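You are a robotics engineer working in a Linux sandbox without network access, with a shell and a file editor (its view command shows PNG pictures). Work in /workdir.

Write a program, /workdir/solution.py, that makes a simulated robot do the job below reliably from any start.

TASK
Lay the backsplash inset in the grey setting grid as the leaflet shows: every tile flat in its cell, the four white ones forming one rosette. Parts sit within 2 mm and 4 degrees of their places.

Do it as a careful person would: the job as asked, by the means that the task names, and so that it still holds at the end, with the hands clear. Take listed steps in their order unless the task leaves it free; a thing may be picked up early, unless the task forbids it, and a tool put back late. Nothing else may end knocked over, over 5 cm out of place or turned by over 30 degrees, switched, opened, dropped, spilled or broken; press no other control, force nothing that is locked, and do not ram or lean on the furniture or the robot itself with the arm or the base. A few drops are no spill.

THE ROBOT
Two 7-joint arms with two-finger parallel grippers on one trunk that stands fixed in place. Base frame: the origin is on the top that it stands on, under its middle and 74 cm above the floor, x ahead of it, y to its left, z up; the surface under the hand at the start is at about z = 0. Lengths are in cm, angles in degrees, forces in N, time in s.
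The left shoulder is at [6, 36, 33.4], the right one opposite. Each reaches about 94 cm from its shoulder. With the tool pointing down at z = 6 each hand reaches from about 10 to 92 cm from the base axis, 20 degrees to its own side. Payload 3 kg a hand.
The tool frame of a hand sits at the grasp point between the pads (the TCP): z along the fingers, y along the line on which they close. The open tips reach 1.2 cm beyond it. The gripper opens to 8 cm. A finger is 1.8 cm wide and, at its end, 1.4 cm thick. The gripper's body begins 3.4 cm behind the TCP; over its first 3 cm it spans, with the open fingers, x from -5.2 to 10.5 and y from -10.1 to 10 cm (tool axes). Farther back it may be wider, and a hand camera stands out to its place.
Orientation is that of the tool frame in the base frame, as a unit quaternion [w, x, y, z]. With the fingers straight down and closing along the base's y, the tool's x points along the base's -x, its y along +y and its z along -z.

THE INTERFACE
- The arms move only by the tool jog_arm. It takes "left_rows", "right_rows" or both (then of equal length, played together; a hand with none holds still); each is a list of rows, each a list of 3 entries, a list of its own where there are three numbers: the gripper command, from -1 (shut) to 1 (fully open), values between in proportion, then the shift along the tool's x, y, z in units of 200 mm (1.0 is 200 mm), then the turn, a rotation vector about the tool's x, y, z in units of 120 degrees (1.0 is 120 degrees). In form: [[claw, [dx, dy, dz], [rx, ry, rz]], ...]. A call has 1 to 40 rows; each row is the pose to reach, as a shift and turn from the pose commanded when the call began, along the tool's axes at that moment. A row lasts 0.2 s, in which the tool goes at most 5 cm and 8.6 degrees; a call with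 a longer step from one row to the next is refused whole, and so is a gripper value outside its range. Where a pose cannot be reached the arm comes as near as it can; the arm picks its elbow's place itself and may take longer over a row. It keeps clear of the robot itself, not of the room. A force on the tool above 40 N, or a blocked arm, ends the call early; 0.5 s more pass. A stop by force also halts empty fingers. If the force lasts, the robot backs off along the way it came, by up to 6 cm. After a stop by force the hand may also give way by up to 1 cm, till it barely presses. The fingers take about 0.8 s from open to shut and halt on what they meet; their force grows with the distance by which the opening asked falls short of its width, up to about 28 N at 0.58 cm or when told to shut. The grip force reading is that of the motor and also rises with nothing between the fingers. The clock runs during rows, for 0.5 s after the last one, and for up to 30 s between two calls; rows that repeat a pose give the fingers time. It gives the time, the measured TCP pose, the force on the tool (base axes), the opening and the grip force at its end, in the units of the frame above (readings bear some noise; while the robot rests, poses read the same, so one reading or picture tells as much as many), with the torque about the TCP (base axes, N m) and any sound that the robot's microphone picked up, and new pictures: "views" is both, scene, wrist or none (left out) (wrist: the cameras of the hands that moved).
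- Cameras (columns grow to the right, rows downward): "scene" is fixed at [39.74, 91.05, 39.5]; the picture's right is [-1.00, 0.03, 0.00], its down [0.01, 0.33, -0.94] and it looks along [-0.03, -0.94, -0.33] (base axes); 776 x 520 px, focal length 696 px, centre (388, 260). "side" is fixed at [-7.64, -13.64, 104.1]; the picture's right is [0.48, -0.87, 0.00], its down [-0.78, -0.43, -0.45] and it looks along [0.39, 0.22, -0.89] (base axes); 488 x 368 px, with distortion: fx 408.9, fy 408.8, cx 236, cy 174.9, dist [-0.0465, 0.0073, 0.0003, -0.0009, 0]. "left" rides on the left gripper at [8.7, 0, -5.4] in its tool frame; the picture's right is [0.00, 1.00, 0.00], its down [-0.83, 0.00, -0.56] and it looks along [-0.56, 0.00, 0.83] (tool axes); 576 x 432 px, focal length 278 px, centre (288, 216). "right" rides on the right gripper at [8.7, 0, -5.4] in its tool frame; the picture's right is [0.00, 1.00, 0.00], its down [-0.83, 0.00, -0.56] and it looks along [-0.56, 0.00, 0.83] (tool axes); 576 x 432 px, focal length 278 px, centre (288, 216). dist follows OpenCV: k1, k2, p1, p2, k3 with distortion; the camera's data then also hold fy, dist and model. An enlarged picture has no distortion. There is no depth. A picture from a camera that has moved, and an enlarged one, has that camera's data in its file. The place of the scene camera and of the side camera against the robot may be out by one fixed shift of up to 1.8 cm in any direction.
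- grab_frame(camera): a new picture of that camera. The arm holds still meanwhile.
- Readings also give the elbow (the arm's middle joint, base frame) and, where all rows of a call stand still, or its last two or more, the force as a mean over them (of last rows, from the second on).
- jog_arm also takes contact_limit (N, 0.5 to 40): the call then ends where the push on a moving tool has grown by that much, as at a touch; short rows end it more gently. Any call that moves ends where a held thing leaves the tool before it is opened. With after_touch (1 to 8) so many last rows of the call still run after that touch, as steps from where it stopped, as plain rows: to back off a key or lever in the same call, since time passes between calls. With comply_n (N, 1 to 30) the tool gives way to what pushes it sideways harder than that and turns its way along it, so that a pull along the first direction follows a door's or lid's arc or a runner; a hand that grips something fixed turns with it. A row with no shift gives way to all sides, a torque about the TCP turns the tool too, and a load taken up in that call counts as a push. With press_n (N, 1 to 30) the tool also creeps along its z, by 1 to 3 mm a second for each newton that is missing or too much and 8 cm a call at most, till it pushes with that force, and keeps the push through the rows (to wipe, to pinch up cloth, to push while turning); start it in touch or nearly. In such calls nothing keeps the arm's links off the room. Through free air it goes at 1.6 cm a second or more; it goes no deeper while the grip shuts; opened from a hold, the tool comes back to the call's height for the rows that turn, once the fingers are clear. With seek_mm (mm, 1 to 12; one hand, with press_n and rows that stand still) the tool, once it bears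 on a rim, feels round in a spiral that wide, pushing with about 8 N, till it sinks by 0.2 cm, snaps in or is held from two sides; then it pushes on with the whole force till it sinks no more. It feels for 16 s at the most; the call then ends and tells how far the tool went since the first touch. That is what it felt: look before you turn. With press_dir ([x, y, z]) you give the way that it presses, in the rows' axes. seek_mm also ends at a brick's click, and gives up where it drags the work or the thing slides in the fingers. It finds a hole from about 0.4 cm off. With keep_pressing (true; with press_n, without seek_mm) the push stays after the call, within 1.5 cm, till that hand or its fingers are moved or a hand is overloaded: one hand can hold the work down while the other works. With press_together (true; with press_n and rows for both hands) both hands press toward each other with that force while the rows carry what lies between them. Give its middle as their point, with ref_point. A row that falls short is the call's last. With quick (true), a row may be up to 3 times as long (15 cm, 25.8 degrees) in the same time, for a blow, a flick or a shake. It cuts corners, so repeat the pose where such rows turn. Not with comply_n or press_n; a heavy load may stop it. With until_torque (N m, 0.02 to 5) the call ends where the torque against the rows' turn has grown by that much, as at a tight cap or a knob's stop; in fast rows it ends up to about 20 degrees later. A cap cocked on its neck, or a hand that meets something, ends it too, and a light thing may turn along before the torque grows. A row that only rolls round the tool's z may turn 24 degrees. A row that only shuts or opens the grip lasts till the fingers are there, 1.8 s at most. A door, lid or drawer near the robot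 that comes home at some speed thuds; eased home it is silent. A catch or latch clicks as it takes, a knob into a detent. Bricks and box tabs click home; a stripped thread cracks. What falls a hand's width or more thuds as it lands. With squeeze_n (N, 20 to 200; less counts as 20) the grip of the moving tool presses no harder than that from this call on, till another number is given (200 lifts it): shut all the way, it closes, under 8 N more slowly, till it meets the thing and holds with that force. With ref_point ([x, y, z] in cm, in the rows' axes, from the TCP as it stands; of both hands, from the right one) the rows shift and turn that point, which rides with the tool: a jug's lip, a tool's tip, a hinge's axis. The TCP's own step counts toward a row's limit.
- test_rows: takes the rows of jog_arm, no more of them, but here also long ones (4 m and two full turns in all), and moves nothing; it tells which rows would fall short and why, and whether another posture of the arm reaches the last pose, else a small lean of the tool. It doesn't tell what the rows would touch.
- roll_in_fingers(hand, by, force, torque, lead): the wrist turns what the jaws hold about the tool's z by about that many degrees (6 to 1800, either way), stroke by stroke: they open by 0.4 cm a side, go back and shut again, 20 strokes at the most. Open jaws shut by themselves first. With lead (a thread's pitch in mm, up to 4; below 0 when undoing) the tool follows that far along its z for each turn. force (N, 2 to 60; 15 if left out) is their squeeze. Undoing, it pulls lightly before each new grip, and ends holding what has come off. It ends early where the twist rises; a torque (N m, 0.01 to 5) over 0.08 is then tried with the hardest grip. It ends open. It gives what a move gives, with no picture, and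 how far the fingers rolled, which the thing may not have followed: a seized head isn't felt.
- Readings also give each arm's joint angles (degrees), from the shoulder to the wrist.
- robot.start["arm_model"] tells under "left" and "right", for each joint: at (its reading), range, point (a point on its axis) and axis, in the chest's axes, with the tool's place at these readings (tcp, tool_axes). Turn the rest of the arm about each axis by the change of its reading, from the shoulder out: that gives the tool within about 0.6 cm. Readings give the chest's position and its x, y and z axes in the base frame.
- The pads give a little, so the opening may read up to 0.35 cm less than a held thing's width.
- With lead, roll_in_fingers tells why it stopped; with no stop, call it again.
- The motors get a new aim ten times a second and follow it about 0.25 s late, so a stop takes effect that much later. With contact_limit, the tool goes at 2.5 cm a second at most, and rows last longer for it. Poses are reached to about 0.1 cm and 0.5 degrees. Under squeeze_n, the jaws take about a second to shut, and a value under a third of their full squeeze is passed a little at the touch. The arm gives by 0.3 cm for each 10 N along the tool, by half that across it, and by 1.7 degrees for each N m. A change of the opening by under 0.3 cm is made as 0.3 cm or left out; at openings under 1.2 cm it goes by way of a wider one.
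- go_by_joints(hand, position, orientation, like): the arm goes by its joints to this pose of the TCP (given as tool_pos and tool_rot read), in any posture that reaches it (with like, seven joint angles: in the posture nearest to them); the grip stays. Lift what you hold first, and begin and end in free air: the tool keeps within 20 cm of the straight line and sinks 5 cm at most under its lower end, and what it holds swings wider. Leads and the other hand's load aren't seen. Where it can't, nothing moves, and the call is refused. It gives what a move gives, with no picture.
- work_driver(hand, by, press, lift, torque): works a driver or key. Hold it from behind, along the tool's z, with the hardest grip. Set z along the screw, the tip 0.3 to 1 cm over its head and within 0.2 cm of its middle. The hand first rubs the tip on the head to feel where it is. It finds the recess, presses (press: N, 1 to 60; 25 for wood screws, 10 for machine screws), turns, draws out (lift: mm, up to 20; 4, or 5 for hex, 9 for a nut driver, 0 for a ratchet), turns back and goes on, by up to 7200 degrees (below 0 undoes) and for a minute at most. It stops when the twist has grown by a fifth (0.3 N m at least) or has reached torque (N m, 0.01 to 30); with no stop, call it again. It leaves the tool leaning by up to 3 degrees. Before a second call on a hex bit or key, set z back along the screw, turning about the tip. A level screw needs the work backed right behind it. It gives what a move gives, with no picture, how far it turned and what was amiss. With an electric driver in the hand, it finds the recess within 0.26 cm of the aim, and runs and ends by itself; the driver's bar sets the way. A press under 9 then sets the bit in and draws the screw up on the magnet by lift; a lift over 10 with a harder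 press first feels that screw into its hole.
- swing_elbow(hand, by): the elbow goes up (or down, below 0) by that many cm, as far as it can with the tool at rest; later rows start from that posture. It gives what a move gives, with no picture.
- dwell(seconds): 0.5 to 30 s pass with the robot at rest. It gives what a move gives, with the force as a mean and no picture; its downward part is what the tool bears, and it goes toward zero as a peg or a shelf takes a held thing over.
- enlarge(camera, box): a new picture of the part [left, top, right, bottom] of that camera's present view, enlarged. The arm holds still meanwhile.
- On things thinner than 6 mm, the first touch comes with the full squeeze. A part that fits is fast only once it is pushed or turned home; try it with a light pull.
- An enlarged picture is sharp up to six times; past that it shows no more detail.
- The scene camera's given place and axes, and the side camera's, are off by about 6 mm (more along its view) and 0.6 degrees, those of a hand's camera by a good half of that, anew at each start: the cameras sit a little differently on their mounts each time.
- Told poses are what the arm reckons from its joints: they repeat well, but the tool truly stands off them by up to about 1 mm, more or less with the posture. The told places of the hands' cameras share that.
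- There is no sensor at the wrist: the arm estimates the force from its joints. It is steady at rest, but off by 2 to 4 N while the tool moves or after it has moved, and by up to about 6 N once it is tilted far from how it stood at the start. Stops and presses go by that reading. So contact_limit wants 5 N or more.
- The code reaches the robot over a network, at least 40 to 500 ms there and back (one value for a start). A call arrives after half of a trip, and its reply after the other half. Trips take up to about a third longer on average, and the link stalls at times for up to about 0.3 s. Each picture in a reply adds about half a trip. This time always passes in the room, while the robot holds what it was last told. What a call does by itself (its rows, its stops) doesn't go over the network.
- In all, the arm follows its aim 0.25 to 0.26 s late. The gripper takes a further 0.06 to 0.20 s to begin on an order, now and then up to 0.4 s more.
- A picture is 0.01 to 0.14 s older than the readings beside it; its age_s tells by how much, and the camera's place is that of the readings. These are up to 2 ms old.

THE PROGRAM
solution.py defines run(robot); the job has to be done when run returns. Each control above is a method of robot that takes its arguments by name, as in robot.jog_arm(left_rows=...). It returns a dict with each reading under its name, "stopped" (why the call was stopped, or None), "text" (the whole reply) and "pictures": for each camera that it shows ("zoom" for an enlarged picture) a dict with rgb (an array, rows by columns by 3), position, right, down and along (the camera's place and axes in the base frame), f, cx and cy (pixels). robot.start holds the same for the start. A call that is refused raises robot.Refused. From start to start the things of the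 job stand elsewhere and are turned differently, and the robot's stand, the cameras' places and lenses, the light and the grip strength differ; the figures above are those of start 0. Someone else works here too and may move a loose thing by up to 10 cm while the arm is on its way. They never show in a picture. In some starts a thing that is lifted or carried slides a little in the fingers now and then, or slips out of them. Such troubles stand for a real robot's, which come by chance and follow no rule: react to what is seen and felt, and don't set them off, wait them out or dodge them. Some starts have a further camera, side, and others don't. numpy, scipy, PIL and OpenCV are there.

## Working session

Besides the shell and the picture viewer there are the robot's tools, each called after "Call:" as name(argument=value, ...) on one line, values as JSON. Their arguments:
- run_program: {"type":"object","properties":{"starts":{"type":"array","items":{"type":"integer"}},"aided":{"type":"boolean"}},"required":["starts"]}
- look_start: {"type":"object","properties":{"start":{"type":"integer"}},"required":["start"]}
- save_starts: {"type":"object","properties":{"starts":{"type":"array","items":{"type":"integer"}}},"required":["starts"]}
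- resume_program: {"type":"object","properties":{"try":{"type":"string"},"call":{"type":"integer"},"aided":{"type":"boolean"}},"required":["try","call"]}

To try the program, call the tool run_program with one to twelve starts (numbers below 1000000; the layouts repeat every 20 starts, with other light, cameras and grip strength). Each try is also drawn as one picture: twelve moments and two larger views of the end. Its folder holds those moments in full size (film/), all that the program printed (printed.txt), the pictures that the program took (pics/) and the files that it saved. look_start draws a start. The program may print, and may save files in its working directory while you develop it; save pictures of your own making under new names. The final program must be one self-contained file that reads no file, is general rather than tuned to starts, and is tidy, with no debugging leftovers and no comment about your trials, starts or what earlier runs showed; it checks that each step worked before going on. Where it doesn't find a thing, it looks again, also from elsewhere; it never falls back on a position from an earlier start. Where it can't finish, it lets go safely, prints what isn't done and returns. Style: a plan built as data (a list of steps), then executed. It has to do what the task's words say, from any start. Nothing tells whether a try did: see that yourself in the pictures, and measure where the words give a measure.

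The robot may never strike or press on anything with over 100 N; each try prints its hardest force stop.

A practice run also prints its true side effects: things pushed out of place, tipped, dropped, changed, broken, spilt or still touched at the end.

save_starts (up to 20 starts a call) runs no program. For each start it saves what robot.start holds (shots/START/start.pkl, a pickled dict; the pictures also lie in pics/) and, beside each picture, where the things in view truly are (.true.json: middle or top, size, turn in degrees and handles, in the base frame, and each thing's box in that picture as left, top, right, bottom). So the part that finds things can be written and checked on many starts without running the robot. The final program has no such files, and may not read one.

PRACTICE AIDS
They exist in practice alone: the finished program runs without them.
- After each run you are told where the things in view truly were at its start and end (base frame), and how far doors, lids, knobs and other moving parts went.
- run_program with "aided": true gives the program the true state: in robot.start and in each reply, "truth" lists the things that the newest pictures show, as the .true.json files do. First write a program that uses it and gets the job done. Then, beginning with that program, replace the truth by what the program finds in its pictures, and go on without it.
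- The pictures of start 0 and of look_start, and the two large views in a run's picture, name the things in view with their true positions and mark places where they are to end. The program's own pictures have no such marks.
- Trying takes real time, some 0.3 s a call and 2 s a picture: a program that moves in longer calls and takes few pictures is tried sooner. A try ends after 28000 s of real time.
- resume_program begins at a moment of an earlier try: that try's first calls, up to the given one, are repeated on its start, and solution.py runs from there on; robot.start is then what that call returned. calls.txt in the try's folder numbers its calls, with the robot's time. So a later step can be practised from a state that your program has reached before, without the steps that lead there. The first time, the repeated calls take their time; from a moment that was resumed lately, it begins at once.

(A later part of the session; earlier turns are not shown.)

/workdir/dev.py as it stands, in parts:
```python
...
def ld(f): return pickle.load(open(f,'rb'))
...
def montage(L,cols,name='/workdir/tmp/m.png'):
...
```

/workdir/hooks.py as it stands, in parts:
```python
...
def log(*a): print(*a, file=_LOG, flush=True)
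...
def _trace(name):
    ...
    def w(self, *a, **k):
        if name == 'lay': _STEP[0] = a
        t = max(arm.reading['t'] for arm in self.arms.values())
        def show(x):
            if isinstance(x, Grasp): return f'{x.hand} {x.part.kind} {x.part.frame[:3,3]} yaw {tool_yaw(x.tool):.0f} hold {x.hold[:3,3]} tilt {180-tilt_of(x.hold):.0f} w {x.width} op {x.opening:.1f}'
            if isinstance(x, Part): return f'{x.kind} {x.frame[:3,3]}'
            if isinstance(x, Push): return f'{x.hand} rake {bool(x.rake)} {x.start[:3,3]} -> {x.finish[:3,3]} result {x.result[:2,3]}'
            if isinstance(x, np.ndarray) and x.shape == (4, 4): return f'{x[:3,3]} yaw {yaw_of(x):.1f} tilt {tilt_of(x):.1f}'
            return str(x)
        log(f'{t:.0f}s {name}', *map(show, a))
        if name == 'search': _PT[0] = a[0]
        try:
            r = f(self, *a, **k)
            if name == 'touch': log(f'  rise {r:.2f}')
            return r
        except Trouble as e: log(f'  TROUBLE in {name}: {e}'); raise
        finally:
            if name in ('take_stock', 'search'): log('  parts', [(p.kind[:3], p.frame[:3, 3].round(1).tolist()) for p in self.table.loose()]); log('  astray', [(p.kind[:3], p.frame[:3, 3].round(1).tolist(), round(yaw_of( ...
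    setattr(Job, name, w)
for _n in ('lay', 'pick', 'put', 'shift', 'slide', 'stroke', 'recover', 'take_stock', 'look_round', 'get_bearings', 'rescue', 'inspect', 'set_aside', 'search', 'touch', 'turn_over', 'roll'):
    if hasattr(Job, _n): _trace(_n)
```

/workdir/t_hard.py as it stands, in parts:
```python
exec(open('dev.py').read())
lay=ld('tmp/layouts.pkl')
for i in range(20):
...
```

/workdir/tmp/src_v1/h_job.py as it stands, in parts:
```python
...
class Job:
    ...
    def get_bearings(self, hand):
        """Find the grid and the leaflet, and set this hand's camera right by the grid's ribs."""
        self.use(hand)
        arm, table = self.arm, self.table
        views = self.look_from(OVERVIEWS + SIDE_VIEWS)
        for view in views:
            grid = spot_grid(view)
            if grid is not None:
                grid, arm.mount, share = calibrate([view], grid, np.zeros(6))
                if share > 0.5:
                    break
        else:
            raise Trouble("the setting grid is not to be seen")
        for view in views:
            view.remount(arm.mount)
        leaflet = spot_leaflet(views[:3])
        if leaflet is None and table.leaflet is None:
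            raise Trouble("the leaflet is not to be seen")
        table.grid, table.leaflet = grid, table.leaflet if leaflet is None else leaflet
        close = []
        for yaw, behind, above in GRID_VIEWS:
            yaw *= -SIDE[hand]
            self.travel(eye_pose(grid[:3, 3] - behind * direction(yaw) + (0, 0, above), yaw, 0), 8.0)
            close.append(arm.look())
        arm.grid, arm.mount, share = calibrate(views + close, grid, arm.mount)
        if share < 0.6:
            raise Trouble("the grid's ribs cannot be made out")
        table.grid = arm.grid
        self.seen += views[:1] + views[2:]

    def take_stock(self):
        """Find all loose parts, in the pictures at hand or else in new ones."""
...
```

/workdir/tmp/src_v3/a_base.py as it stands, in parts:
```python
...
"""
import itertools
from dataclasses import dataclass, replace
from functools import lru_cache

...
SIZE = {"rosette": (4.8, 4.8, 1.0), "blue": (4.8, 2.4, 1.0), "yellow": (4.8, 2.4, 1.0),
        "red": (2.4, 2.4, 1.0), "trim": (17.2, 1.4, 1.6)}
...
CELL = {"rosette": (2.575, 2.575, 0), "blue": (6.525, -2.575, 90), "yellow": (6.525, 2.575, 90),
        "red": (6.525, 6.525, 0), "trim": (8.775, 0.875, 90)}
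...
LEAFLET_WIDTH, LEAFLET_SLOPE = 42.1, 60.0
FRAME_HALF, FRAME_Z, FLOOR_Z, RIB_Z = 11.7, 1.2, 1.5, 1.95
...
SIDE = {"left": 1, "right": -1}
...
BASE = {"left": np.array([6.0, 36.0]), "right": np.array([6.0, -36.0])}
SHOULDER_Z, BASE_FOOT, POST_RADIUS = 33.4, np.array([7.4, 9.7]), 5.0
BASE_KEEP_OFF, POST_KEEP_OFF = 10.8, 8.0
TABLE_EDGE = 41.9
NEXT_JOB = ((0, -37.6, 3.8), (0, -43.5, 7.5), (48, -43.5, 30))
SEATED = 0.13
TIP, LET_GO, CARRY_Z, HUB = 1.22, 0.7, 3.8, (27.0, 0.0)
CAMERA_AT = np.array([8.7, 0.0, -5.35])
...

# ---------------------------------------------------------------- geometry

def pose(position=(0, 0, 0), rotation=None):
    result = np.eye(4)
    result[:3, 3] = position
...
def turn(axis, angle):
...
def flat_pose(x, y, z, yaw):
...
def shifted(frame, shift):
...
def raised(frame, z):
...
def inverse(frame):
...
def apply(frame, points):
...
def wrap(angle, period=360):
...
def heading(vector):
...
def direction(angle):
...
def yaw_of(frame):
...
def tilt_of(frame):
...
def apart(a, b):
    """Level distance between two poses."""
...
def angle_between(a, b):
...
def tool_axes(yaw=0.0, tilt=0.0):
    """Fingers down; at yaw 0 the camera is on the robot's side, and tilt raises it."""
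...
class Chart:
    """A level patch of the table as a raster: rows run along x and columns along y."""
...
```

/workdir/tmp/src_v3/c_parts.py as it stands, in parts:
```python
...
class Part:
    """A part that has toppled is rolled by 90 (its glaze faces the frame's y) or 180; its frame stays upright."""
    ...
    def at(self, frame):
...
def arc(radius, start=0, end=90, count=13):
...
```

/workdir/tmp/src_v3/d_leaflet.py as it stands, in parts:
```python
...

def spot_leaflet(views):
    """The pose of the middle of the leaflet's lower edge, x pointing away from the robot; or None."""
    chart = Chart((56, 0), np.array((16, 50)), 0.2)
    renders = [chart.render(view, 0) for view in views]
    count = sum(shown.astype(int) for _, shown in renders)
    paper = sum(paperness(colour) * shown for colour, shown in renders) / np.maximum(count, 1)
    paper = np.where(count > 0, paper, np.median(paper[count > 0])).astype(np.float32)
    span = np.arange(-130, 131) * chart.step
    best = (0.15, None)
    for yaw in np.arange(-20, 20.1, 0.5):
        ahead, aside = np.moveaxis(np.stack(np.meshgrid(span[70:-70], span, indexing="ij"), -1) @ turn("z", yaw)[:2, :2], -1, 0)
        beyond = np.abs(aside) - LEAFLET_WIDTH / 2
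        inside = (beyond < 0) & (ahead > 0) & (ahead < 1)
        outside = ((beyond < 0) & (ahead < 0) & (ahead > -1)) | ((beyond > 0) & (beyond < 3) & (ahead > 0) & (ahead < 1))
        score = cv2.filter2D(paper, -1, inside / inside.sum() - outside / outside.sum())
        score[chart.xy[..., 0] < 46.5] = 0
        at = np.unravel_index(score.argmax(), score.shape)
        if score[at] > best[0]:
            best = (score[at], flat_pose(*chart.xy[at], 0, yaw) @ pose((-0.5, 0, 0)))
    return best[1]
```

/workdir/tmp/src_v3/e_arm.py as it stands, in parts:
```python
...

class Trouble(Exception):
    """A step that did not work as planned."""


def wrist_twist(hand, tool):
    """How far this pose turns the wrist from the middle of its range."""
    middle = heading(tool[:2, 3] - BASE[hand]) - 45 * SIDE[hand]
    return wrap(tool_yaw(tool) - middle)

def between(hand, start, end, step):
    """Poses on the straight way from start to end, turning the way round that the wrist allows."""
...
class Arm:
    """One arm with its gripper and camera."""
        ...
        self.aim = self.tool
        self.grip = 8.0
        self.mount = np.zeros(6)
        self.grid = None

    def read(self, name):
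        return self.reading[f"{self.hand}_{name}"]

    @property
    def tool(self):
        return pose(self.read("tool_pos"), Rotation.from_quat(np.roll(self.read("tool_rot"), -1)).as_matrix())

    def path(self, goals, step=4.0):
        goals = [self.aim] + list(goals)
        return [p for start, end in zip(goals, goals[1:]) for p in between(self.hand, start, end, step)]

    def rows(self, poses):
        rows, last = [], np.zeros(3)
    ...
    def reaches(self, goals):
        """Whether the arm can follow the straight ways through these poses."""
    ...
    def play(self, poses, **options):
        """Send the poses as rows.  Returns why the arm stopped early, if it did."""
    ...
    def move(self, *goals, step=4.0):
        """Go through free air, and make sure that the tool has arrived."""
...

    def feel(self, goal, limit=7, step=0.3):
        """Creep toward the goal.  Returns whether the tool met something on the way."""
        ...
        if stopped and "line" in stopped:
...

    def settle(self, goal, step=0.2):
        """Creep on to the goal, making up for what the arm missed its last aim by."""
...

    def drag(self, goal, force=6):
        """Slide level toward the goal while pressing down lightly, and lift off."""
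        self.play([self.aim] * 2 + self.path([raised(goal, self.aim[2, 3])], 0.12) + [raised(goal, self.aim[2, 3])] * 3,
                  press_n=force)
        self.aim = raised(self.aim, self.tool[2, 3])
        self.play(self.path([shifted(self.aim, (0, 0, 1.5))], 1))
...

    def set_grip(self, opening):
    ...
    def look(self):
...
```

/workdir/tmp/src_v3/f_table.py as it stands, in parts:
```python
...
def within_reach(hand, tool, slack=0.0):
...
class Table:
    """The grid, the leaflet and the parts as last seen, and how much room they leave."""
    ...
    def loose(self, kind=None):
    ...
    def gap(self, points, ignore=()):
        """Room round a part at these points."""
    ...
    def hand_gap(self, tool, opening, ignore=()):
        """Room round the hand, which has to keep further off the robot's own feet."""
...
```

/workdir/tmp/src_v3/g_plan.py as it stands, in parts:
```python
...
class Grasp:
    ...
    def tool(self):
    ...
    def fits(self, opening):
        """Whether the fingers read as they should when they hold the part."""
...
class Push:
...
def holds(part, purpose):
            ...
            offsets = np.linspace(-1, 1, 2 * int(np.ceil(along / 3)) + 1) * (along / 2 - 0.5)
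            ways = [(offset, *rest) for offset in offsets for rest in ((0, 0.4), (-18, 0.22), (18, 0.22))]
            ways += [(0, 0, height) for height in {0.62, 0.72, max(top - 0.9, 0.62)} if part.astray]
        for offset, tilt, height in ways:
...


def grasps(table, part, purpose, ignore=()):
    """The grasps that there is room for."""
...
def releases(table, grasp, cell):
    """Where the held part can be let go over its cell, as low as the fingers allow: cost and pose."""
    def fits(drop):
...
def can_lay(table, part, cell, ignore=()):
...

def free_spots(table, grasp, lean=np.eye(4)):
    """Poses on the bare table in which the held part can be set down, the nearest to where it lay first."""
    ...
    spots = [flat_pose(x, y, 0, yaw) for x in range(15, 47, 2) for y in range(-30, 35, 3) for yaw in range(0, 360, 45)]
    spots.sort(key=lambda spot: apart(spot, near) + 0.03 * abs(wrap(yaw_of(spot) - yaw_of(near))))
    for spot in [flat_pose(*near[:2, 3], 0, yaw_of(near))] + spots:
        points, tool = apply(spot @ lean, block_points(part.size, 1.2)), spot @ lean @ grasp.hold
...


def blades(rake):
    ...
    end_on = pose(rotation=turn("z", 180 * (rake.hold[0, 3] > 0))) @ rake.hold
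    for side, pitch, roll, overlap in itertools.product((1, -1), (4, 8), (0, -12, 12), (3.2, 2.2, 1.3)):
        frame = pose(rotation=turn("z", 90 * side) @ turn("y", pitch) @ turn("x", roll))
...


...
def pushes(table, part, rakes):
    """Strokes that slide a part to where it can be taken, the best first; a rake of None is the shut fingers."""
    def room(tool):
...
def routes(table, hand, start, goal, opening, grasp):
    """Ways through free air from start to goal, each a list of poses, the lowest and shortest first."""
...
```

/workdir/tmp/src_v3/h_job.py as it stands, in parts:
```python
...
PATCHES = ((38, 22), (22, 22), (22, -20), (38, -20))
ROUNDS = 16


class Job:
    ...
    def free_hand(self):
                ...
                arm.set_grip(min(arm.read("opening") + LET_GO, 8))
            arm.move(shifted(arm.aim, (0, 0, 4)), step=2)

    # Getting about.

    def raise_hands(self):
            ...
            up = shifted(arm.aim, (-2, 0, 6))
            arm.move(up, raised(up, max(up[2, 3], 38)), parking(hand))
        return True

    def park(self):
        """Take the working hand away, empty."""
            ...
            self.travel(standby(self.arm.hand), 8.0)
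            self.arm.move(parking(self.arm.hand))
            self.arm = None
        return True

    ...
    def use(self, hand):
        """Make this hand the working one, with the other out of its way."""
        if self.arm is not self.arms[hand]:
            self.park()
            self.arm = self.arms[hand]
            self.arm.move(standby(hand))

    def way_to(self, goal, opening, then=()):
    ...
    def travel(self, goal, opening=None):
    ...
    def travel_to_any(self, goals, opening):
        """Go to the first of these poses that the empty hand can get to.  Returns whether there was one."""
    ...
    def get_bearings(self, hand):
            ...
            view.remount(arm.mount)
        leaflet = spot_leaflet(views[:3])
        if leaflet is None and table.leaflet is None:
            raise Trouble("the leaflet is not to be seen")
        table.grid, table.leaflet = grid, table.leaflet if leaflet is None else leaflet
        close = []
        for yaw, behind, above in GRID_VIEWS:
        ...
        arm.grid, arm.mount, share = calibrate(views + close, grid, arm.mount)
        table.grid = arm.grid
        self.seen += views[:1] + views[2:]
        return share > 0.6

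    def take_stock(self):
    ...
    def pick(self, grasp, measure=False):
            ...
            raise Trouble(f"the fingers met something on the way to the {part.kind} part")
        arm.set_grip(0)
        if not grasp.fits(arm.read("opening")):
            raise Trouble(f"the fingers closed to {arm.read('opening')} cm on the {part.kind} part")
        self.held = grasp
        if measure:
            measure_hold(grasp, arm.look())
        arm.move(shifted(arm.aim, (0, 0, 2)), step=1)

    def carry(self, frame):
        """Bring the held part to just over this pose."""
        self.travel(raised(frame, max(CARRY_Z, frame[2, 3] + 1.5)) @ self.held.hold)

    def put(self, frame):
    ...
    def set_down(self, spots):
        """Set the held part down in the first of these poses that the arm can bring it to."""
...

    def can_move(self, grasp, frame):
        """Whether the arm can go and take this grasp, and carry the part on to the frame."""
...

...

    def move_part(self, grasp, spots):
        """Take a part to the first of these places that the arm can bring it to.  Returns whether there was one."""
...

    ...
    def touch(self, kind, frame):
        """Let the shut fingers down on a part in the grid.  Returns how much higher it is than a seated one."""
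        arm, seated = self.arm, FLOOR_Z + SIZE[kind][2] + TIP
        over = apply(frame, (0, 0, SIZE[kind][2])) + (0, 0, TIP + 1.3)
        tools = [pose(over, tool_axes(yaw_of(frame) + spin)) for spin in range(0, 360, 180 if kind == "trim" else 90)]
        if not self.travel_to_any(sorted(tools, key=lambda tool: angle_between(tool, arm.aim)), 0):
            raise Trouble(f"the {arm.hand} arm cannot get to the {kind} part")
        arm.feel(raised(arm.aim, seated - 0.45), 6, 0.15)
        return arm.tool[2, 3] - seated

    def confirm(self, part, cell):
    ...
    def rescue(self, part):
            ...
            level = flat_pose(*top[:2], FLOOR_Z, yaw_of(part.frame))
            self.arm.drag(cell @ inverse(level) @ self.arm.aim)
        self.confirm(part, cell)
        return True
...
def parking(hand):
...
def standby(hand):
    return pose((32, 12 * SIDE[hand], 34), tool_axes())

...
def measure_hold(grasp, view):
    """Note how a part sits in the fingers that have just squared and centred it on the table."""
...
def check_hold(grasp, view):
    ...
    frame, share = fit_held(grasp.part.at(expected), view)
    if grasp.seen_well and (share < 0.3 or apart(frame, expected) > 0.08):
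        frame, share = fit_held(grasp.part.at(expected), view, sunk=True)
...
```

```bash
cd /workdir && cut -c1-250 runs/024_start26/printed.txt; cut -c1-250 runs/023_start26/printed.txt | head -30; grep -A14 'touch trim' runs/022_start25/log.txt | grep -v '^  pic' | sed -E 's/ +/ /g' | cut -c1-200 | head -50
```

```text
[ 37.016 -11.872   0.001] 177.56815172331335
[('gre', [37.0, -11.8, 0.7], -2.0, 90)]
op 1.52
True
touch [ 37.02 -13.19   1.4 ] 1.3179620600000002 [0.0, 3.3, -2.0]
[('gre', [37.0, -11.9, 0.7], -2.0, 90)]
-10 [ 37.04 -13.27   1.4 ] [0.0, 5.2, 4.0] [('gre', [37.0, -11.9, 0.7], -2.0, 88)]
0 [ 37.03 -13.55   1.43] [-1.1, 3.1, 4.5] [('gre', [37.0, -12.1, 0.9], -2.0, 76)]
10 [ 37.03 -13.83   1.42] [-0.9, 1.9, 3.1] [('gre', [37.0, -12.3, 1.0], -2.0, 66)]
20 [ 37.03 -14.15   1.31] [0.7, 1.5, 1.9] [('gre', [37.0, -12.5, 1.0], -2.0, 52)]
30 [ 36.92 -14.31   1.01] [-0.3, 2.9, -1.2] [('gre', [37.0, -12.5, 1.1], -2.0, 34)]
40 [ 36.96 -14.56   0.83] [-0.5, 2.1, -0.5] [('gre', [36.9, -12.8, 0.8], -3.0, 0)]
50 [ 36.92 -14.72   0.69] [-0.4, 1.6, -0.2] [('gre', [36.9, -12.8, 0.8], -3.0, 0)]
60 [ 36.96 -14.83   0.48] [-0.4, 1.5, -0.2] [('gre', [36.9, -12.8, 0.8], -3.0, 0)]
[('gre', [36.9, -12.8, 0.8], -3.0, 0)]
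[ 37.016 -11.872   0.001] 177.56815172331335
[('gre', [37.0, -11.8, 0.7], -2.0, 90)]
op 1.52
True
touch [ 36.94 -13.25   1.4 ] 1.3813024800000009 [0.1, 2.7, -1.3]
[('gre', [37.0, -11.9, 0.7], -2.0, 90)]
0 [ 36.94 -13.54   1.41] [-1.7, 2.9, -0.4] [('gre', [37.0, -11.9, 0.7], -2.0, 90)]
10 [ 36.88 -13.77   1.4 ] [0.4, 1.7, -1.7] [('gre', [37.0, -11.9, 0.7], -2.0, 90)]
20 [ 36.88 -14.02   1.29] [-1.0, 2.9, -1.6] [('gre', [37.0, -11.9, 0.7], -2.0, 90)]
30 [ 36.87 -14.32   1.21] [-0.6, 2.1, -1.8] [('gre', [37.0, -11.9, 0.7], -2.0, 90)]
40 [ 36.84 -14.49   1.05] [0.9, 2.1, -0.6] [('gre', [37.0, -11.9, 0.7], -2.0, 90)]
50 [ 36.87 -14.64   0.88] [-0.2, 1.5, 0.5] [('gre', [37.0, -11.9, 0.7], -2.0, 90)]
60 [ 36.84 -14.84   0.67] [0.0, 2.1, -0.2] [('gre', [37.0, -11.9, 0.7], -2.0, 90)]
[('gre', [37.0, -11.9, 0.7], -2.0, 90)]
1574s touch trim [42.972 4.666 1.5 ] yaw 90.0 tilt 0.0
 play t=1578.6 touch goal [42.972 4.666 3.87 ] at [43.01 4.77 4.59] F [-0.8, -0.4, 1.6] op 0.0 q [-9, 51, 56, 120, -64, 46, -2] stop: stopped in row 10 (right hand): the force on the tool changed by a
 rise 0.27
 TROUBLE in lay: the trim part does not lie flat in its cell
1579s recover
1582s look_round [43.01 4.77 4.59]
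1582s search [43.01 4.77 4.59]
 parts [('tri', [48.0, 28.8, -0.0]), ('tri', [42.9, 27.8, -0.0]), ('tri', [47.6, -26.0, 0.0]), ('tri', [43.1, 4.8, 1.9])]
 astray [('tri', [43.1, 4.8, 1.9], 90, 8, 0)] missing {}
1596s lay trim 0
1596s rescue trim [43.136 4.758 1.908]
1596s touch trim [43.136 4.758 1.908] yaw 89.9 tilt 7.8
 play t=1605.1 touch goal [42.92 4.749 3.87 ] at [42.94 4.88 4.59] F [-1.6, -0.7, 1.5] op 0.0 q [-9, 51, 55, 121, -64, 45, -2] stop: stopped in row 12 (right hand): the force on the tool changed by as
 rise 0.27
 play t=1607.2 rescue goal [42.972 4.666 4.59 ] at [42.98 4.85 4.57] F [-4.4, 0.0, 7.6] op 0.0 q [-9, 51, 55, 121, -64, 45, -2] stop: None
1608s touch trim [42.972 4.666 1.5 ] yaw 90.0 tilt 0.0
 play t=1613.2 touch goal [42.972 4.666 3.87 ] at [43.07 4.79 4.59] F [-1.3, -1.8, 1.6] op 0.0 q [-9, 51, 55, 121, -63, 45, -2] stop: stopped in row 10 (right hand): the force on the tool changed by a
 rise 0.27
 TROUBLE in rescue: the trim part does not lie flat in its cell
 TROUBLE in lay: the trim part does not lie flat in its cell
1613s recover
1616s look_round [43.07 4.79 4.59]
1616s search [43.07 4.79 4.59]
 parts [('tri', [48.0, 28.8, -0.0]), ('tri', [42.9, 27.8, -0.0]), ('tri', [47.6, -26.0, 0.0]), ('tri', [43.0, 4.8, 1.7])]
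 astray [('tri', [43.0, 4.8, 1.7], 90, 2, 0)] missing {}
1630s lay trim 0
1630s rescue trim [43.038 4.817 1.747]
1630s touch trim [43.038 4.817 1.747] yaw 89.8 tilt 2.3
 play t=1639.2 touch goal [42.984 4.782 3.87 ] at [43.05 4.92 4.58] F [-0.7, -0.9, 1.1] op 0.0 q [-9, 51, 55, 121, -63, 45, -2] stop: stopped in row 11 (right hand): the force on the tool changed by a
 rise 0.26
 play t=1641.3 rescue goal [42.972 4.666 4.58 ] at [43.04 4.79 4.3 ] F [-1.1, -1.3, 2.8] op 0.0 q [-9, 51, 55, 120, -63, 45, -2] stop: None
1642s touch trim [42.972 4.666 1.5 ] yaw 90.0 tilt 0.0
 play t=1647.4 touch goal [42.972 4.666 3.87 ] at [43.01 4.79 4.34] F [-1.1, -1.4, 1.0] op 0.0 q [-8, 51, 54, 120, -63, 45, -3] stop: stopped in row 11 (right hand): the force on the tool changed by a
 rise 0.02
1647s lay trim 1
1647s pick right trim [ 47.573 -25.971 0. ] yaw 86 hold [0. 0. 1.82] tilt 0 w 1.4 op 2.7
 fit aim_at trim at [ 47.631 -25.65 -0. ] d [ 0.324 -0.035 -0. ] rot [-0. 0. -0.211] share 0.97
 play t=1657.7 settle goal [ 47.622 -25.711 1.879] at [ 47.61 -25.63 1.82] F [-0.5, 0.1, 1.2] op 2.7 q [-47, 40, 49, 141, -72, 30, -21] stop: None
 fit measure_hold trim at [ 47.602 -25.697 0. ] d [-0.049 -0.007 0. ] rot [0. 0. 0.001] share 0.50
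 fit check_hold trim at [33.388 12.663 3.772] d [-0.019 0.001 0.002] rot [0. 0. 0.] share 0.88
1667s put [33.316 12.558 2.019] yaw -180.0 tilt 0.0
 play t=1668.9 put goal [33.259 12.552 4.938] at [33.32 12.64 4.92] F [-1.2, -1.2, 0.1] op 1.32 q [-1, 59, 62, 118, -70, 53, -77] stop: None
 play t=1670.4 settle goal [33.198 12.464 4.407] at [33.26 12.6 4.4 ] F [0.0, -0.2, 0.9] op 1.32 q [0, 59, 61, 118, -71, 53, -77] stop: None
--
1675s touch trim [33.316 12.558 1.5 ] yaw -180.0 tilt 0.0
 play t=1680.3 touch goal [33.316 12.558 3.87 ] at [33.4 12.69 4.34] F [-0.8, -0.9, 1.1] op 0.0 q [0, 59, 61, 118, -71, 53, -77] stop: stopped in row 11 (right hand): the force on the tool changed by 
 rise 0.02
1680s lay trim 2
1680s pick right trim [42.871 27.818 -0.002] yaw 85 hold [0. 0. 1.82] tilt 0 w 1.4 op 2.7
 fit aim_at trim at [42.863 27.805 -0.003] d [-0.014 0.006 -0.001] rot [ 0. 0. -0.06] share 0.80
```

```bash
cd /workdir && ls runs/024_start26/*.pkl | head -20; python3 - <<'EOF'
exec(open('dev.py').read())
fs=sorted(glob.glob('runs/024_start26/v*.pkl'))
g=sorted(glob.glob('runs/022_start26/v*.pkl'))
montage([ld(f)['rgb'] for f in (fs[0],fs[1],fs[5],g[70],g[71],g[72])],3)
EOF
```

```text
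runs/024_start26/v001_run.pkl
runs/024_start26/v002_x.pkl
runs/024_start26/v003_x.pkl
runs/024_start26/v004_x.pkl
runs/024_start26/v005_x.pkl
runs/024_start26/v006_x.pkl
runs/024_start26/v007_x.pkl
runs/024_start26/v008_x.pkl
runs/024_start26/v009_x.pkl
runs/024_start26/v010_x.pkl
runs/024_start26/v011_x.pkl
```

View /workdir/tmp/m.png

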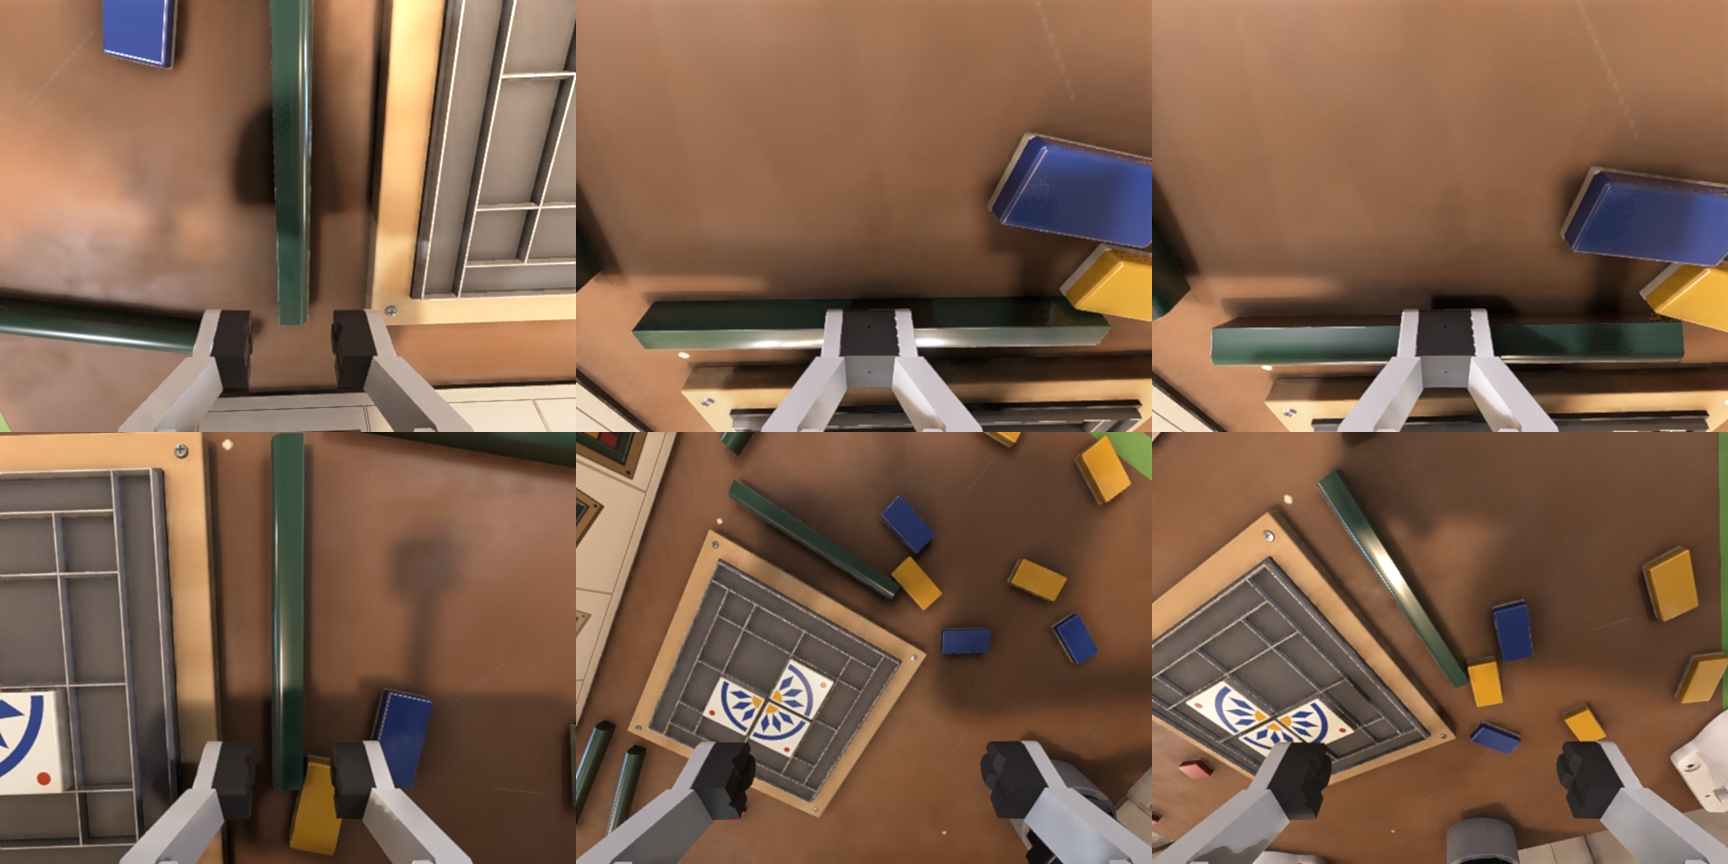

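```bash
cd /workdir && python3 - <<'EOF'
def sub(f, a, b, n=1):
    s=open(f).read(); assert s.count(a)==n, (f, a, s.count(a)); open(f,'w').write(s.replace(a,b))

# constants
sub('src/a_base.py','np.array([7.4, 9.7])','np.array([8.9, 9.7])')
sub('src/a_base.py','BASE_KEEP_OFF, POST_KEEP_OFF = 10.8, 8.0\n','''BASE_KEEP_OFF, POST_KEEP_OFF = 10.7, 8.0
# Joint angles at work (the elbow out to the side) and when parked (the shoulder turned out of the way).
WORKING, PARKED = (-55, 42, 110, 141, -44, 66, 86), (14, -39, -28, 128, -17, 87, -8)
''')

# leaflet
sub('src/d_leaflet.py','''def spot_leaflet(views):
    """The pose of the middle of the leaflet's lower edge, x pointing away from the robot; or None."""
    chart = Chart((56, 0), np.array((16, 50)), 0.2)
''','''def spot_leaflet(views, grid):
    """The pose of the middle of the lower edge of the leaflet behind the grid, with x pointing away from it."""
    chart = Chart(grid[:2, 3] + (22, 0), np.array((16, 50)), 0.2)
    beyond_grid, beside_grid = np.moveaxis(chart.xy - grid[:2, 3], -1, 0)
''')
sub('src/d_leaflet.py','''        ahead, aside = np.moveaxis(np.stack(np.meshgrid(span[70:-70], span, indexing="ij"), -1) @ turn("z", yaw)[:2, :2], -1, 0)
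        beyond = np.abs(aside) - LEAFLET_WIDTH / 2
        inside = (beyond < 0) & (ahead > 0) & (ahead < 1)
        outside = ((beyond < 0) & (ahead < 0) & (ahead > -1)) | ((beyond > 0) & (beyond < 3) & (ahead > 0) & (ahead < 1))
        score = cv2.filter2D(paper, -1, inside / inside.sum() - outside / outside.sum())
        score[chart.xy[..., 0] < 46.5] = 0
''','''        ahead, aside = np.moveaxis(offsets @ turn("z", yaw)[:2, :2], -1, 0)
        beyond, strip = np.abs(aside) - LEAFLET_WIDTH / 2, (ahead > 0) & (ahead < 1)
        inside = (beyond < 0) & strip
        outside = ((beyond < 0) & (ahead < 0) & (ahead > -1)) | ((beyond > 0) & (beyond < 3) & strip)
        score = cv2.filter2D(paper, -1, inside / inside.sum() - outside / outside.sum())
        score[(beyond_grid < FRAME_HALF + 0.6) | (beyond_grid > 28) | (np.abs(beside_grid) > 25)] = 0
''')
sub('src/d_leaflet.py','''    best = (0.15, None)
''','''    offsets = np.stack(np.meshgrid(span[70:-70], span, indexing="ij"), -1)
    best = (0.15, None)
''')
sub('src/d_leaflet.py','''    return best[1]''','''    if best[1] is None:
        raise Trouble("the leaflet is not to be seen")
    return best[1]''')
sub('src/e_arm.py','''class Trouble(Exception):
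    """A step that did not work as planned."""


''','')
sub('src/a_base.py','''

# ---------------------------------------------------------------- geometry
''','''

class Trouble(Exception):
    """Something did not work as planned."""


# ---------------------------------------------------------------- geometry
''')

# arm
sub('src/e_arm.py','''    def feel(self, goal, limit=7, step=0.3):''','''    def assume(self, goal, posture):
        """Go to a pose high over the table, if possible in the posture nearest to these joint angles."""
        orientation = np.roll(Rotation.from_matrix(goal[:3, :3]).as_quat(), 1)
        with suppress(self.robot.Refused):
            self.reading = self.robot.go_by_joints(hand=self.hand, position=goal[:3, 3].tolist(),
                                                   orientation=orientation.tolist(), like=list(posture))
            self.aim = self.tool if self.reading["stopped"] else goal
        self.move(goal)

    def feel(self, goal, limit=7, step=0.3):''')
sub('src/e_arm.py','''    def path(self, goals, step=4.0):''','''    @property
    def cramped(self):
        """Whether the shoulder has swung over, which brings the elbow in toward the other arm."""
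        return self.read("joint angles")[1] < 0

    def path(self, goals, step=4.0):''')
sub('src/e_arm.py','''    def drag(self, goal, force=6):
        """Slide level toward the goal while pressing down lightly, and lift off."""
        self.play([self.aim] * 2 + self.path([raised(goal, self.aim[2, 3])], 0.12) + [raised(goal, self.aim[2, 3])] * 3,
                  press_n=force)
''','''    def drag(self, goals, force=6):
        """Slide level through the goals while pressing down lightly, and lift off."""
        way = self.path([raised(goal, self.aim[2, 3]) for goal in goals for _ in range(2)], 0.12)
        self.play([self.aim] * 2 + way + way[-1:], press_n=force)
''')
sub('src/a_base.py','import itertools\n','import itertools\nfrom contextlib import suppress\n')

# plans
sub('src/g_plan.py','''            ways = [(offset, *rest) for offset in offsets for rest in ((0, 0.4), (-18, 0.22), (18, 0.22))]
''','''            ways = [(offset, tilt, 0.22 if tilt else 0.4) for offset in offsets for tilt in (0, -18, 18, -26, 48)]
''')
sub('src/g_plan.py','''    spots.sort(key=lambda spot: apart(spot, near) + 0.03 * abs(wrap(yaw_of(spot) - yaw_of(near))))
''','''    spots = sorted((spot for spot in spots if min(np.linalg.norm(spot[:2, 3] - base) for base in BASE.values()) > 20),
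                   key=lambda spot: apart(spot, near) + 0.03 * abs(wrap(yaw_of(spot) - yaw_of(near))))
''')
sub('src/g_plan.py','(3.2, 2.2, 1.3))','(3.2, 2.2, 1.4, 0.9))')
sub('src/g_plan.py','''def free_spots(''','''def tipping_shifts(outward):
    """How fingertips that rest on the foot's edge of a trim on its side have to go to roll it upright."""
    radius = np.hypot(1.4, 0.4)
    return [outward * (across + 0.4) + (0, 0, up - 1.6) for up, across in arc(radius, -10, 40, 6)]


def tippings(table, hand, part):
    """For each edge of a trim on its side, the shut fingers resting on it and the way outward; if there is room."""
    for yaw in (90, 270):
        edges = [(part.frame @ pose((0, 1.35 * side, 1.4 + TIP), tool_axes(yaw)), side * part.frame[:3, 1])
                 for side in (1, -1)]
        ends = [shifted(tool, tipping_shifts(outward)[-1]) for tool, outward in edges]
        if all(within_reach(hand, tool) and table.hand_gap(tool, 0, [part]) > 0.3 for tool in ends):
            return edges
    return None


def free_spots(''')

# job
sub('src/h_job.py','''            arm.move(shifted(arm.aim, (0, 0, 4)), step=2)

''','''            inward = direction(heading(HUB - arm.aim[:2, 3]))
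            goals = [shifted(arm.aim, inward * length + (0, 0, 4)) for length in (0, 3, 8)]
            arm.move(next((goal for goal in goals if arm.reaches([goal])), arm.aim), step=2)

''')
sub('src/h_job.py','''            arm.move(up, raised(up, max(up[2, 3], 38)), parking(hand))
''','''            arm.move(up, raised(up, max(up[2, 3], 38)), parking(hand))
            arm.assume(parking(hand), PARKED)
''')
sub('src/h_job.py','''            self.arm.move(parking(self.arm.hand))
''','''            self.arm.assume(parking(self.arm.hand), PARKED)
''')
sub('src/h_job.py','''        """Make this hand the working one, with the other out of its way."""
        if self.arm is not self.arms[hand]:
            self.park()
            self.arm = self.arms[hand]
            self.arm.move(standby(hand))
''','''        """Make this hand the working one, in a good posture and with the other out of its way."""
        if self.arm is not self.arms[hand]:
            self.park()
            self.arm = self.arms[hand]
            self.arm.assume(standby(hand), WORKING)
        elif self.arm.cramped:
            self.travel(standby(hand), 8.0)
            self.arm.assume(standby(hand), WORKING)
''')
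sub('src/h_job.py','''        leaflet = spot_leaflet(views[:3])
        if leaflet is None and table.leaflet is None:
            raise Trouble("the leaflet is not to be seen")
        table.grid, table.leaflet = grid, table.leaflet if leaflet is None else leaflet
''','''        table.grid, table.leaflet = grid, spot_leaflet(self.seen + views, grid)
''')
sub('src/h_job.py','''        table.grid = arm.grid
        self.seen += views[:1] + views[2:]
        return share > 0.6
''','''        if share < 0.6:
            return False
        self.seen += views[:1] + views[2:]
        table.grid, table.leaflet = arm.grid, spot_leaflet(self.seen, arm.grid)
        return True
''')
sub('src/h_job.py','pose((32, 12 * SIDE[hand], 34), tool_axes())','pose((32, 3 * SIDE[hand], 30), tool_axes())')
sub('src/h_job.py','''        arm.set_grip(0)
        if not grasp.fits(arm.read("opening")):
            raise Trouble(f"the fingers closed to {arm.read('opening')} cm on the {part.kind} part")
        self.held = grasp
        if measure:
            measure_hold(grasp, arm.look())
        arm.move(shifted(arm.aim, (0, 0, 2)), step=1)
''','''        arm.set_grip(0)
        on_its_side = part.kind == "trim" and 1.44 < arm.read("opening") < 1.7
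        if not grasp.fits(arm.read("opening")) and not on_its_side:
            raise Trouble(f"the fingers closed to {arm.read('opening')} cm on the {part.kind} part")
        self.held = grasp
        if measure:
            measure_hold(grasp, arm.look())
        arm.move(shifted(arm.aim, (0, 0, 2)), step=1)
        if on_its_side:
            self.stand_up(grasp)
            raise Trouble("a trim lay on its side")
''')
sub('src/h_job.py','''    def move_part(self, grasp, spots):''','''    def stand_up(self, grasp):
        """Set down a trim that is held on its side, and roll it upright over its foot's edge, the higher one."""
        arm, trim = self.arm, grasp.part
        self.table.parts.remove(trim)
        ...

    def move_part(self, grasp, spots):''')
EOF
grep -n "def stand_up" -A6 src/h_job.py
```

```text
309:    def stand_up(self, grasp):
310-        """Set down a trim that is held on its side, and roll it upright over its foot's edge, the higher one."""
311-        arm, trim = self.arm, grasp.part
312-        self.table.parts.remove(trim)
313-        ...
314-
315-    def move_part(self, grasp, spots):
```

```bash
cd /workdir && python3 - <<'EOF'
def sub(f, a, b, n=1):
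    s=open(f).read(); assert s.count(a)==n, (f, a, s.count(a)); open(f,'w').write(s.replace(a,b))
sub('src/h_job.py','''        self.table.parts.remove(trim)
        ...
''','''        self.set_down(spot for spot in free_spots(self.table, grasp, room=1.8)
                      if tippings(self.table, arm.hand, trim.at(spot)))
        edges = [(shifted(tool, (0, 0, 1.3)), outward) for tool, outward in tippings(self.table, arm.hand, trim)]
        over, outward = max(edges, key=lambda edge: self.sound(edge[:1], 1.0))
        start = self.sound([over], 1.0) + TIP
        arm.play(arm.path([shifted(raised(arm.aim, start), shift) for shift in tipping_shifts(outward)], 0.15))
        arm.move(shifted(arm.aim, outward + (0, 0, 1)), step=0.5)
''')
sub('src/g_plan.py','def free_spots(table, grasp, lean=np.eye(4)):','def free_spots(table, grasp, lean=np.eye(4), room=1.2):')
sub('src/g_plan.py','table.gap(points, [part]) > 1.2 \\','table.gap(points, [part]) > room \\')
sub('src/h_job.py','''        arm, seated = self.arm, FLOOR_Z + SIZE[kind][2] + TIP
        over = apply(frame, (0, 0, SIZE[kind][2])) + (0, 0, TIP + 1.3)
        tools = [pose(over, tool_axes(yaw_of(frame) + spin)) for spin in range(0, 360, 180 if kind == "trim" else 90)]
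        if not self.travel_to_any(sorted(tools, key=lambda tool: angle_between(tool, arm.aim)), 0):
            raise Trouble(f"the {arm.hand} arm cannot get to the {kind} part")
        arm.feel(raised(arm.aim, seated - 0.45), 6, 0.15)
        return arm.tool[2, 3] - seated
''','''        seated = FLOOR_Z + SIZE[kind][2]
        over = apply(frame, (0, 0, SIZE[kind][2])) + (0, 0, TIP + 1.3)
        tools = [pose(over, tool_axes(yaw_of(frame) + spin)) for spin in range(0, 360, 180 if kind == "trim" else 90)]
        return self.sound(sorted(tools, key=lambda tool: angle_between(tool, self.arm.aim)), seated - 0.45) - seated
''')
sub('src/h_job.py','''    def can_move(self, grasp, frame):''','''    def sound(self, tools, lowest):
        """Let the shut fingers down from the first of these poses that they get to.  Returns their tips' height."""
        arm = self.arm
        if not self.travel_to_any(tools, 0):
            raise Trouble(f"the {arm.hand} arm has no free way to {tools[0][:3, 3].round()}")
        if not arm.settle(shifted(arm.aim, (0, 0, -0.5))):
            arm.feel(raised(arm.aim, lowest + TIP), 6, 0.15)
        return arm.tool[2, 3] - TIP

    def can_move(self, grasp, frame):''')
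sub('src/h_job.py','''            self.arm.drag(cell @ inverse(level) @ self.arm.aim)
''','''            self.arm.drag([cell @ pose((*offset, 0)) @ inverse(level) @ self.arm.aim for offset in WIGGLE])
''')
sub('src/h_job.py','ROUNDS = 16\n','''# How a part is eased to and fro over its cell.
WIGGLE = ((0, 0), (0.35, 0), (-0.35, 0), (0, 0), (0, 0.22), (0, -0.22), (0, 0))
ROUNDS = 20
''')
sub('src/h_job.py','apart(frame, expected) > 0.08):','apart(frame, expected) > 0.12):')
sub('src/a_base.py','TIP, LET_GO, CARRY_Z, HUB = 1.22, 0.7, 3.8, (27.0, 0.0)','TIP, LET_GO, CARRY_Z, HUB = 1.22, 0.7, 3.8, np.array([27.0, 0.0])')
sub('hooks.py',"'turn_over', 'roll')","'turn_over', 'stand_up', 'sound')")
sub('hooks.py',"            if name == 'touch': log(f'  rise {r:.2f}')","            if name in ('touch', 'sound'): log(f'  {name} gives {r:.2f}')")
sub('hooks.py',"            return str(x)\n","            return str(x)[:60].replace('\\n', ' ')\n")
open('hooks.py','a').write('''
_assume = Arm.assume
def _aassume(self, goal, posture):
    q = np.round(self.read('joint angles')).astype(int).tolist(); t = self.reading['t']
    _assume(self, goal, posture)
    log(f"  assume {self.hand} {q} -> {np.round(self.read('joint angles')).astype(int).tolist()} t={self.reading['t']}")
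Arm.assume = _aassume
_move = Arm.move
def _amove(self, *goals, **k):
    try: _move(self, *goals, **k)
    except Trouble as e:
        log(f"  MISS {self.hand} goal {goals[-1][:3,3]} by {(self.tool-goals[-1])[:3,3]} {angle_between(self.tool, goals[-1]):.1f} deg F {self.read('ft_force')} op {self.read('opening')} q {np.round(self.read('joint angles')).astype(int).tolist()}"); raise
Arm.move = _amove
''')
EOF
cat > t_plan.py <<'EOF'
exec(open('dev.py').read())
lay=ld('tmp/layouts.pkl')
ids=[int(a) for a in sys.argv[1:]] or range(20)
def cell_of(grid,kind,q):
    x,y,yaw=CELL[kind]; return grid@flat_pose(0,0,0,90*q)@flat_pose(x,y,FLOOR_Z,yaw)
for i in ids:
    T=Table(); T.grid,T.leaflet,ps=lay[i]; T.parts=[Part(k,raised(f,0)) for k,f in ps]
    line=f'{i}: '; t0=time.time(); worst=0
    for kind in SIZE:
      for q in range(4):
        cell=cell_of(T.grid,kind,q)
        for attempt in range(4):
            t=time.time()
            opts=[(g.cost+c,g,f) for p in T.loose(kind) for g in grasps(T,p,'lay') for c,f in releases(T,g,cell)[:2]]
            opts.sort(key=lambda o:o[0]); done=False
            for c,g,f in opts:
                if next(routes(T,g.hand,g.tool,f@g.hold,g.width,g),None):
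                    done=True; break
            worst=max(worst,time.time()-t)
            if done:
                if kind=='trim': line+=f'{g.hand[0]}{f[2,3]-1.5:.1f}'+(f'/{tilt_of(f):.0f}' if tilt_of(f)>1 else '')+' '
                g.part.frame=cell; g.part.laid=True; break
            moved=False
            for p in T.loose(kind):
              for g in sorted(grasps(T,p,'shift'),key=lambda g:g.cost)[:10]:
                s=next((s for s in free_spots(T,g) if apart(s,p.frame)>1 and can_lay(T,Part(kind,s),cell,[p]) and next(routes(T,g.hand,g.tool,s@g.hold,g.width,g),None)),None)
                if s is not None:
                    line+=f'[sh {kind[:3]} {p.frame[:2,3].round()} t{np.degrees(np.arcsin(-g.hold[2,0])):.0f}->{s[:2,3].round()}] '; p.frame=s; moved=True; break
              if moved: break
            if moved: continue
            p=T.loose(kind)[0]; rakes={}
            for r in sorted((r for tr in T.loose('trim') if kind!='trim' for r in grasps(T,tr,'rake')),key=lambda r:r.cost):
                rakes.setdefault((r.hand,round(r.hold[2,0],2),r.hold[0,3]*r.hold[1,1]>0),r)
            P=next(pushes(T,p,[None,*rakes.values()]),None)
            if not P: line+=f'[STUCK {p.frame[:2,3]} {time.time()-t:.0f}s] '; p.laid=True; p.frame=cell; break
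            how='PUSH'
            if P.rake:
                tips=[apply(tool,P.rake.load) for tool in between(P.hand,P.start,P.finish,1)]
                r=min(np.linalg.norm(x[:,:2]-b,axis=1).min() for x in tips for b in BASE.values())
                ax=(P.start@inverse(P.rake.hold))[:3,0]*(-np.sign(P.rake.hold[0,3])); tip=apply(P.start@inverse(P.rake.hold),(8.6*-np.sign(P.rake.hold[0,3]),0,0))
                how=f'RAKE r{r:.1f} ov{(tip-p.frame[:3,3])@ax:.1f} dir{heading(P.finish[:3,3]-P.start[:3,3]):.0f} face{heading(ax):.0f} roll{np.degrees(np.arcsin(P.start[2,1])):.0f}'
            line+=f'[{how} {kind[:3]} {P.hand[0]} {p.frame[:2,3].round()}->{P.result[:2,3].round()} {time.time()-t:.0f}s] '; p.frame=P.result
    print(line.replace('. ',' ').replace('.]',']'),f'{time.time()-t0:.0f}s',flush=True)
EOF
./build.sh hooks.py; (python3 t_plan.py 0 1 2 3 4 5 6 7 8 9 > tmp/p1.txt 2>&1 &) ; python3 t_plan.py 10 11 12 13 14 15 16 17 18 19 > tmp/p2.txt 2>&1; sleep 20; cat tmp/p1.txt tmp/p2.txt
```

```text
1807 solution.py
0: [sh ros [11 24] t26->[15 18]] [sh yel [ 15 -26] t26->[ 21 -21]] [RAKE r9.8 ov2.1 dir-81 face170 roll0 red r [17 39]->[20 24] 2s] l0.8/6 r0.5 l0.5 [PUSH tri l [ 45 -19]->[ 39 -19] 0s] l0.5  4s
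1: [sh red [32 38] t18->[31 33]] [sh red [22 36] t18->[27 33]] l0.5 r0.5 l0.5 l0.5  3s
2: [sh yel [ 20 -32] t18->[ 25 -27]] [RAKE r9.7 ov0.9 dir-90 face180 roll0 red r [17 36]->[17 20] 3s] l0.6/3 r0.5 l0.5 [PUSH tri l [ 45 -19]->[ 40 -19] 0s] l0.5  5s
3: [sh red [21 37] t-48->[27 33]] r0.5 r0.5 l0.5 [sh tri [ 47 -22] t-0->[ 43 -21]] l0.5  3s
4: [sh ros [21 26] t-0->[23 24]] [sh yel [ 11 -24] t18->[ 15 -18]] [RAKE r9.6 ov2.2 dir-90 face180 roll0 red r [18 36]->[18 20] 2s] l0.8 l0.5 l0.5 [sh tri [ 46 -21] t-0->[ 43 -21]] l0.5  5s
5: [sh ros [23 29] t-0->[25 27]] [sh blu [ 16 -24] t18->[ 15 -18]] [sh blu [ 34 -35] t-18->[ 35 -30]] [sh yel [ 20 -32] t18->[ 25 -27]] [sh red [19 35] t26->[27 33]] l0.5 r0.5 r0.5 [sh tri [48 29] t-0->[43 30]] l0.5  3s
6: [sh ros [18 30] t18->[25 27]] [sh yel [ 18 -30] t26->[ 25 -27]] [sh red [20 37] t26->[27 33]] l0.5 r0.5 l0.5 [sh tri [49 25] t-0->[45 27]] l0.5  3s
7: [sh ros [21 29] t18->[25 27]] [RAKE r9.7 ov1.4 dir-70 face-160 roll12 red r [18 36]->[22 24] 3s] l0.5 r0.5 l0.5 l0.5  7s
8: [sh ros [17 31] t26->[23 24]] [sh red [22 37] t18->[27 33]] l0.5 [sh tri [ 47 -20] t-0->[ 45 -21]] r0.5 [sh tri [48 28] t-0->[39 27]] r0.5 [sh tri [44 30] t-0->[41 30]] r0.5  3s
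9: [sh ros [23 30] t18->[25 27]] [sh blu [ 13 -23] t18->[ 23 -21]] [RAKE r9.9 ov0.9 dir-80 face-170 roll12 red r [17 37]->[20 22] 4s] l0.5 r0.5 l0.5 [sh tri [ 48 -24] t-0->[ 45 -24]] l0.5  7s
10: [sh ros [19 31] t18->[25 27]] [RAKE r9.8 ov2.2 dir-81 face170 roll0 red r [17 38]->[20 24] 2s] l0.5 l0.5 [sh tri [48 27] t-0->[45 30]] l0.5 [sh tri [ 47 -18] t-0->[ 45 -21]] l0.5  5s
11: [sh ros [17 29] t26->[23 24]] [RAKE r10.6 ov2.1 dir21 face130 roll0 red r [10 25]->[23 29] 6s] l0.5 r0.5 r0.5 [sh tri [47 26] t-0->[45 30]] l0.5  9s
12: [sh ros [10 24] t26->[15 18]] [sh red [21 37] t18->[27 33]] l0.5 l0.5 l0.5 [sh tri [ 46 -26] t-0->[ 43 -27]] l0.5  3s
13: [sh ros [21 25] t-0->[23 24]] [sh blu [12 -2] t18->[15 -3]] [sh yel [ 16 -28] t26->[ 23 -24]] [RAKE r10.6 ov0.9 dir20 face110 roll0 red r [13 26]->[25 31] 5s] l0.5 r0.5 l0.5 l0.5  8s
14: [RAKE r9.8 ov3.1 dir-102 face150 roll-12 ros r [17 31]->[15 21] 4s] [sh ros [15 21] t-0->[17 18]] [sh yel [ 17 -24] t-0->[ 21 -21]] l0.5 r0.5 l0.5 [sh tri [48 30] t18->[43 30]] l0.5  8s
15: [sh ros [21 29] t-0->[25 27]] [sh blu [ 16 -25] t18->[ 25 -18]] [RAKE r9.8 ov1.3 dir-70 face-160 roll12 red r [18 37]->[22 25] 3s] l0.5 r0.5 l0.5 l0.5  7s
16: [sh ros [17 31] t26->[27 30]] [sh yel [ 17 -26] t18->[ 23 -24]] [RAKE r10.8 ov1.4 dir21 face130 roll0 red r [ 9 25]->[23 30] 7s] r0.5 r0.5 l0.5 [sh tri [48 27] t-0->[45 30]] l0.5  10s
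17: [sh ros [22 27] t-0->[23 24]] [sh yel [ 15 -28] t26->[ 23 -24]] [RAKE r10.2 ov2.2 dir-81 face170 roll0 red r [18 38]->[20 24] 3s] l0.5 r0.5 l0.5 l0.5  6s
18: [sh ros [17 29] t26->[23 24]] [sh blu [ 17 -23] t18->[ 23 -24]] [sh yel [ 26 -34] t26->[ 27 -30]] [sh red [21 38] t18->[27 33]] l0.5 r0.5 l0.5 [sh tri [48 29] t-0->[45 30]] l0.5  4s
19: [sh ros [19 31] t26->[23 24]] l0.5 r0.5 l0.5 [sh tri [ 48 -18] t-0->[ 43 -18]] l0.5  4s
```

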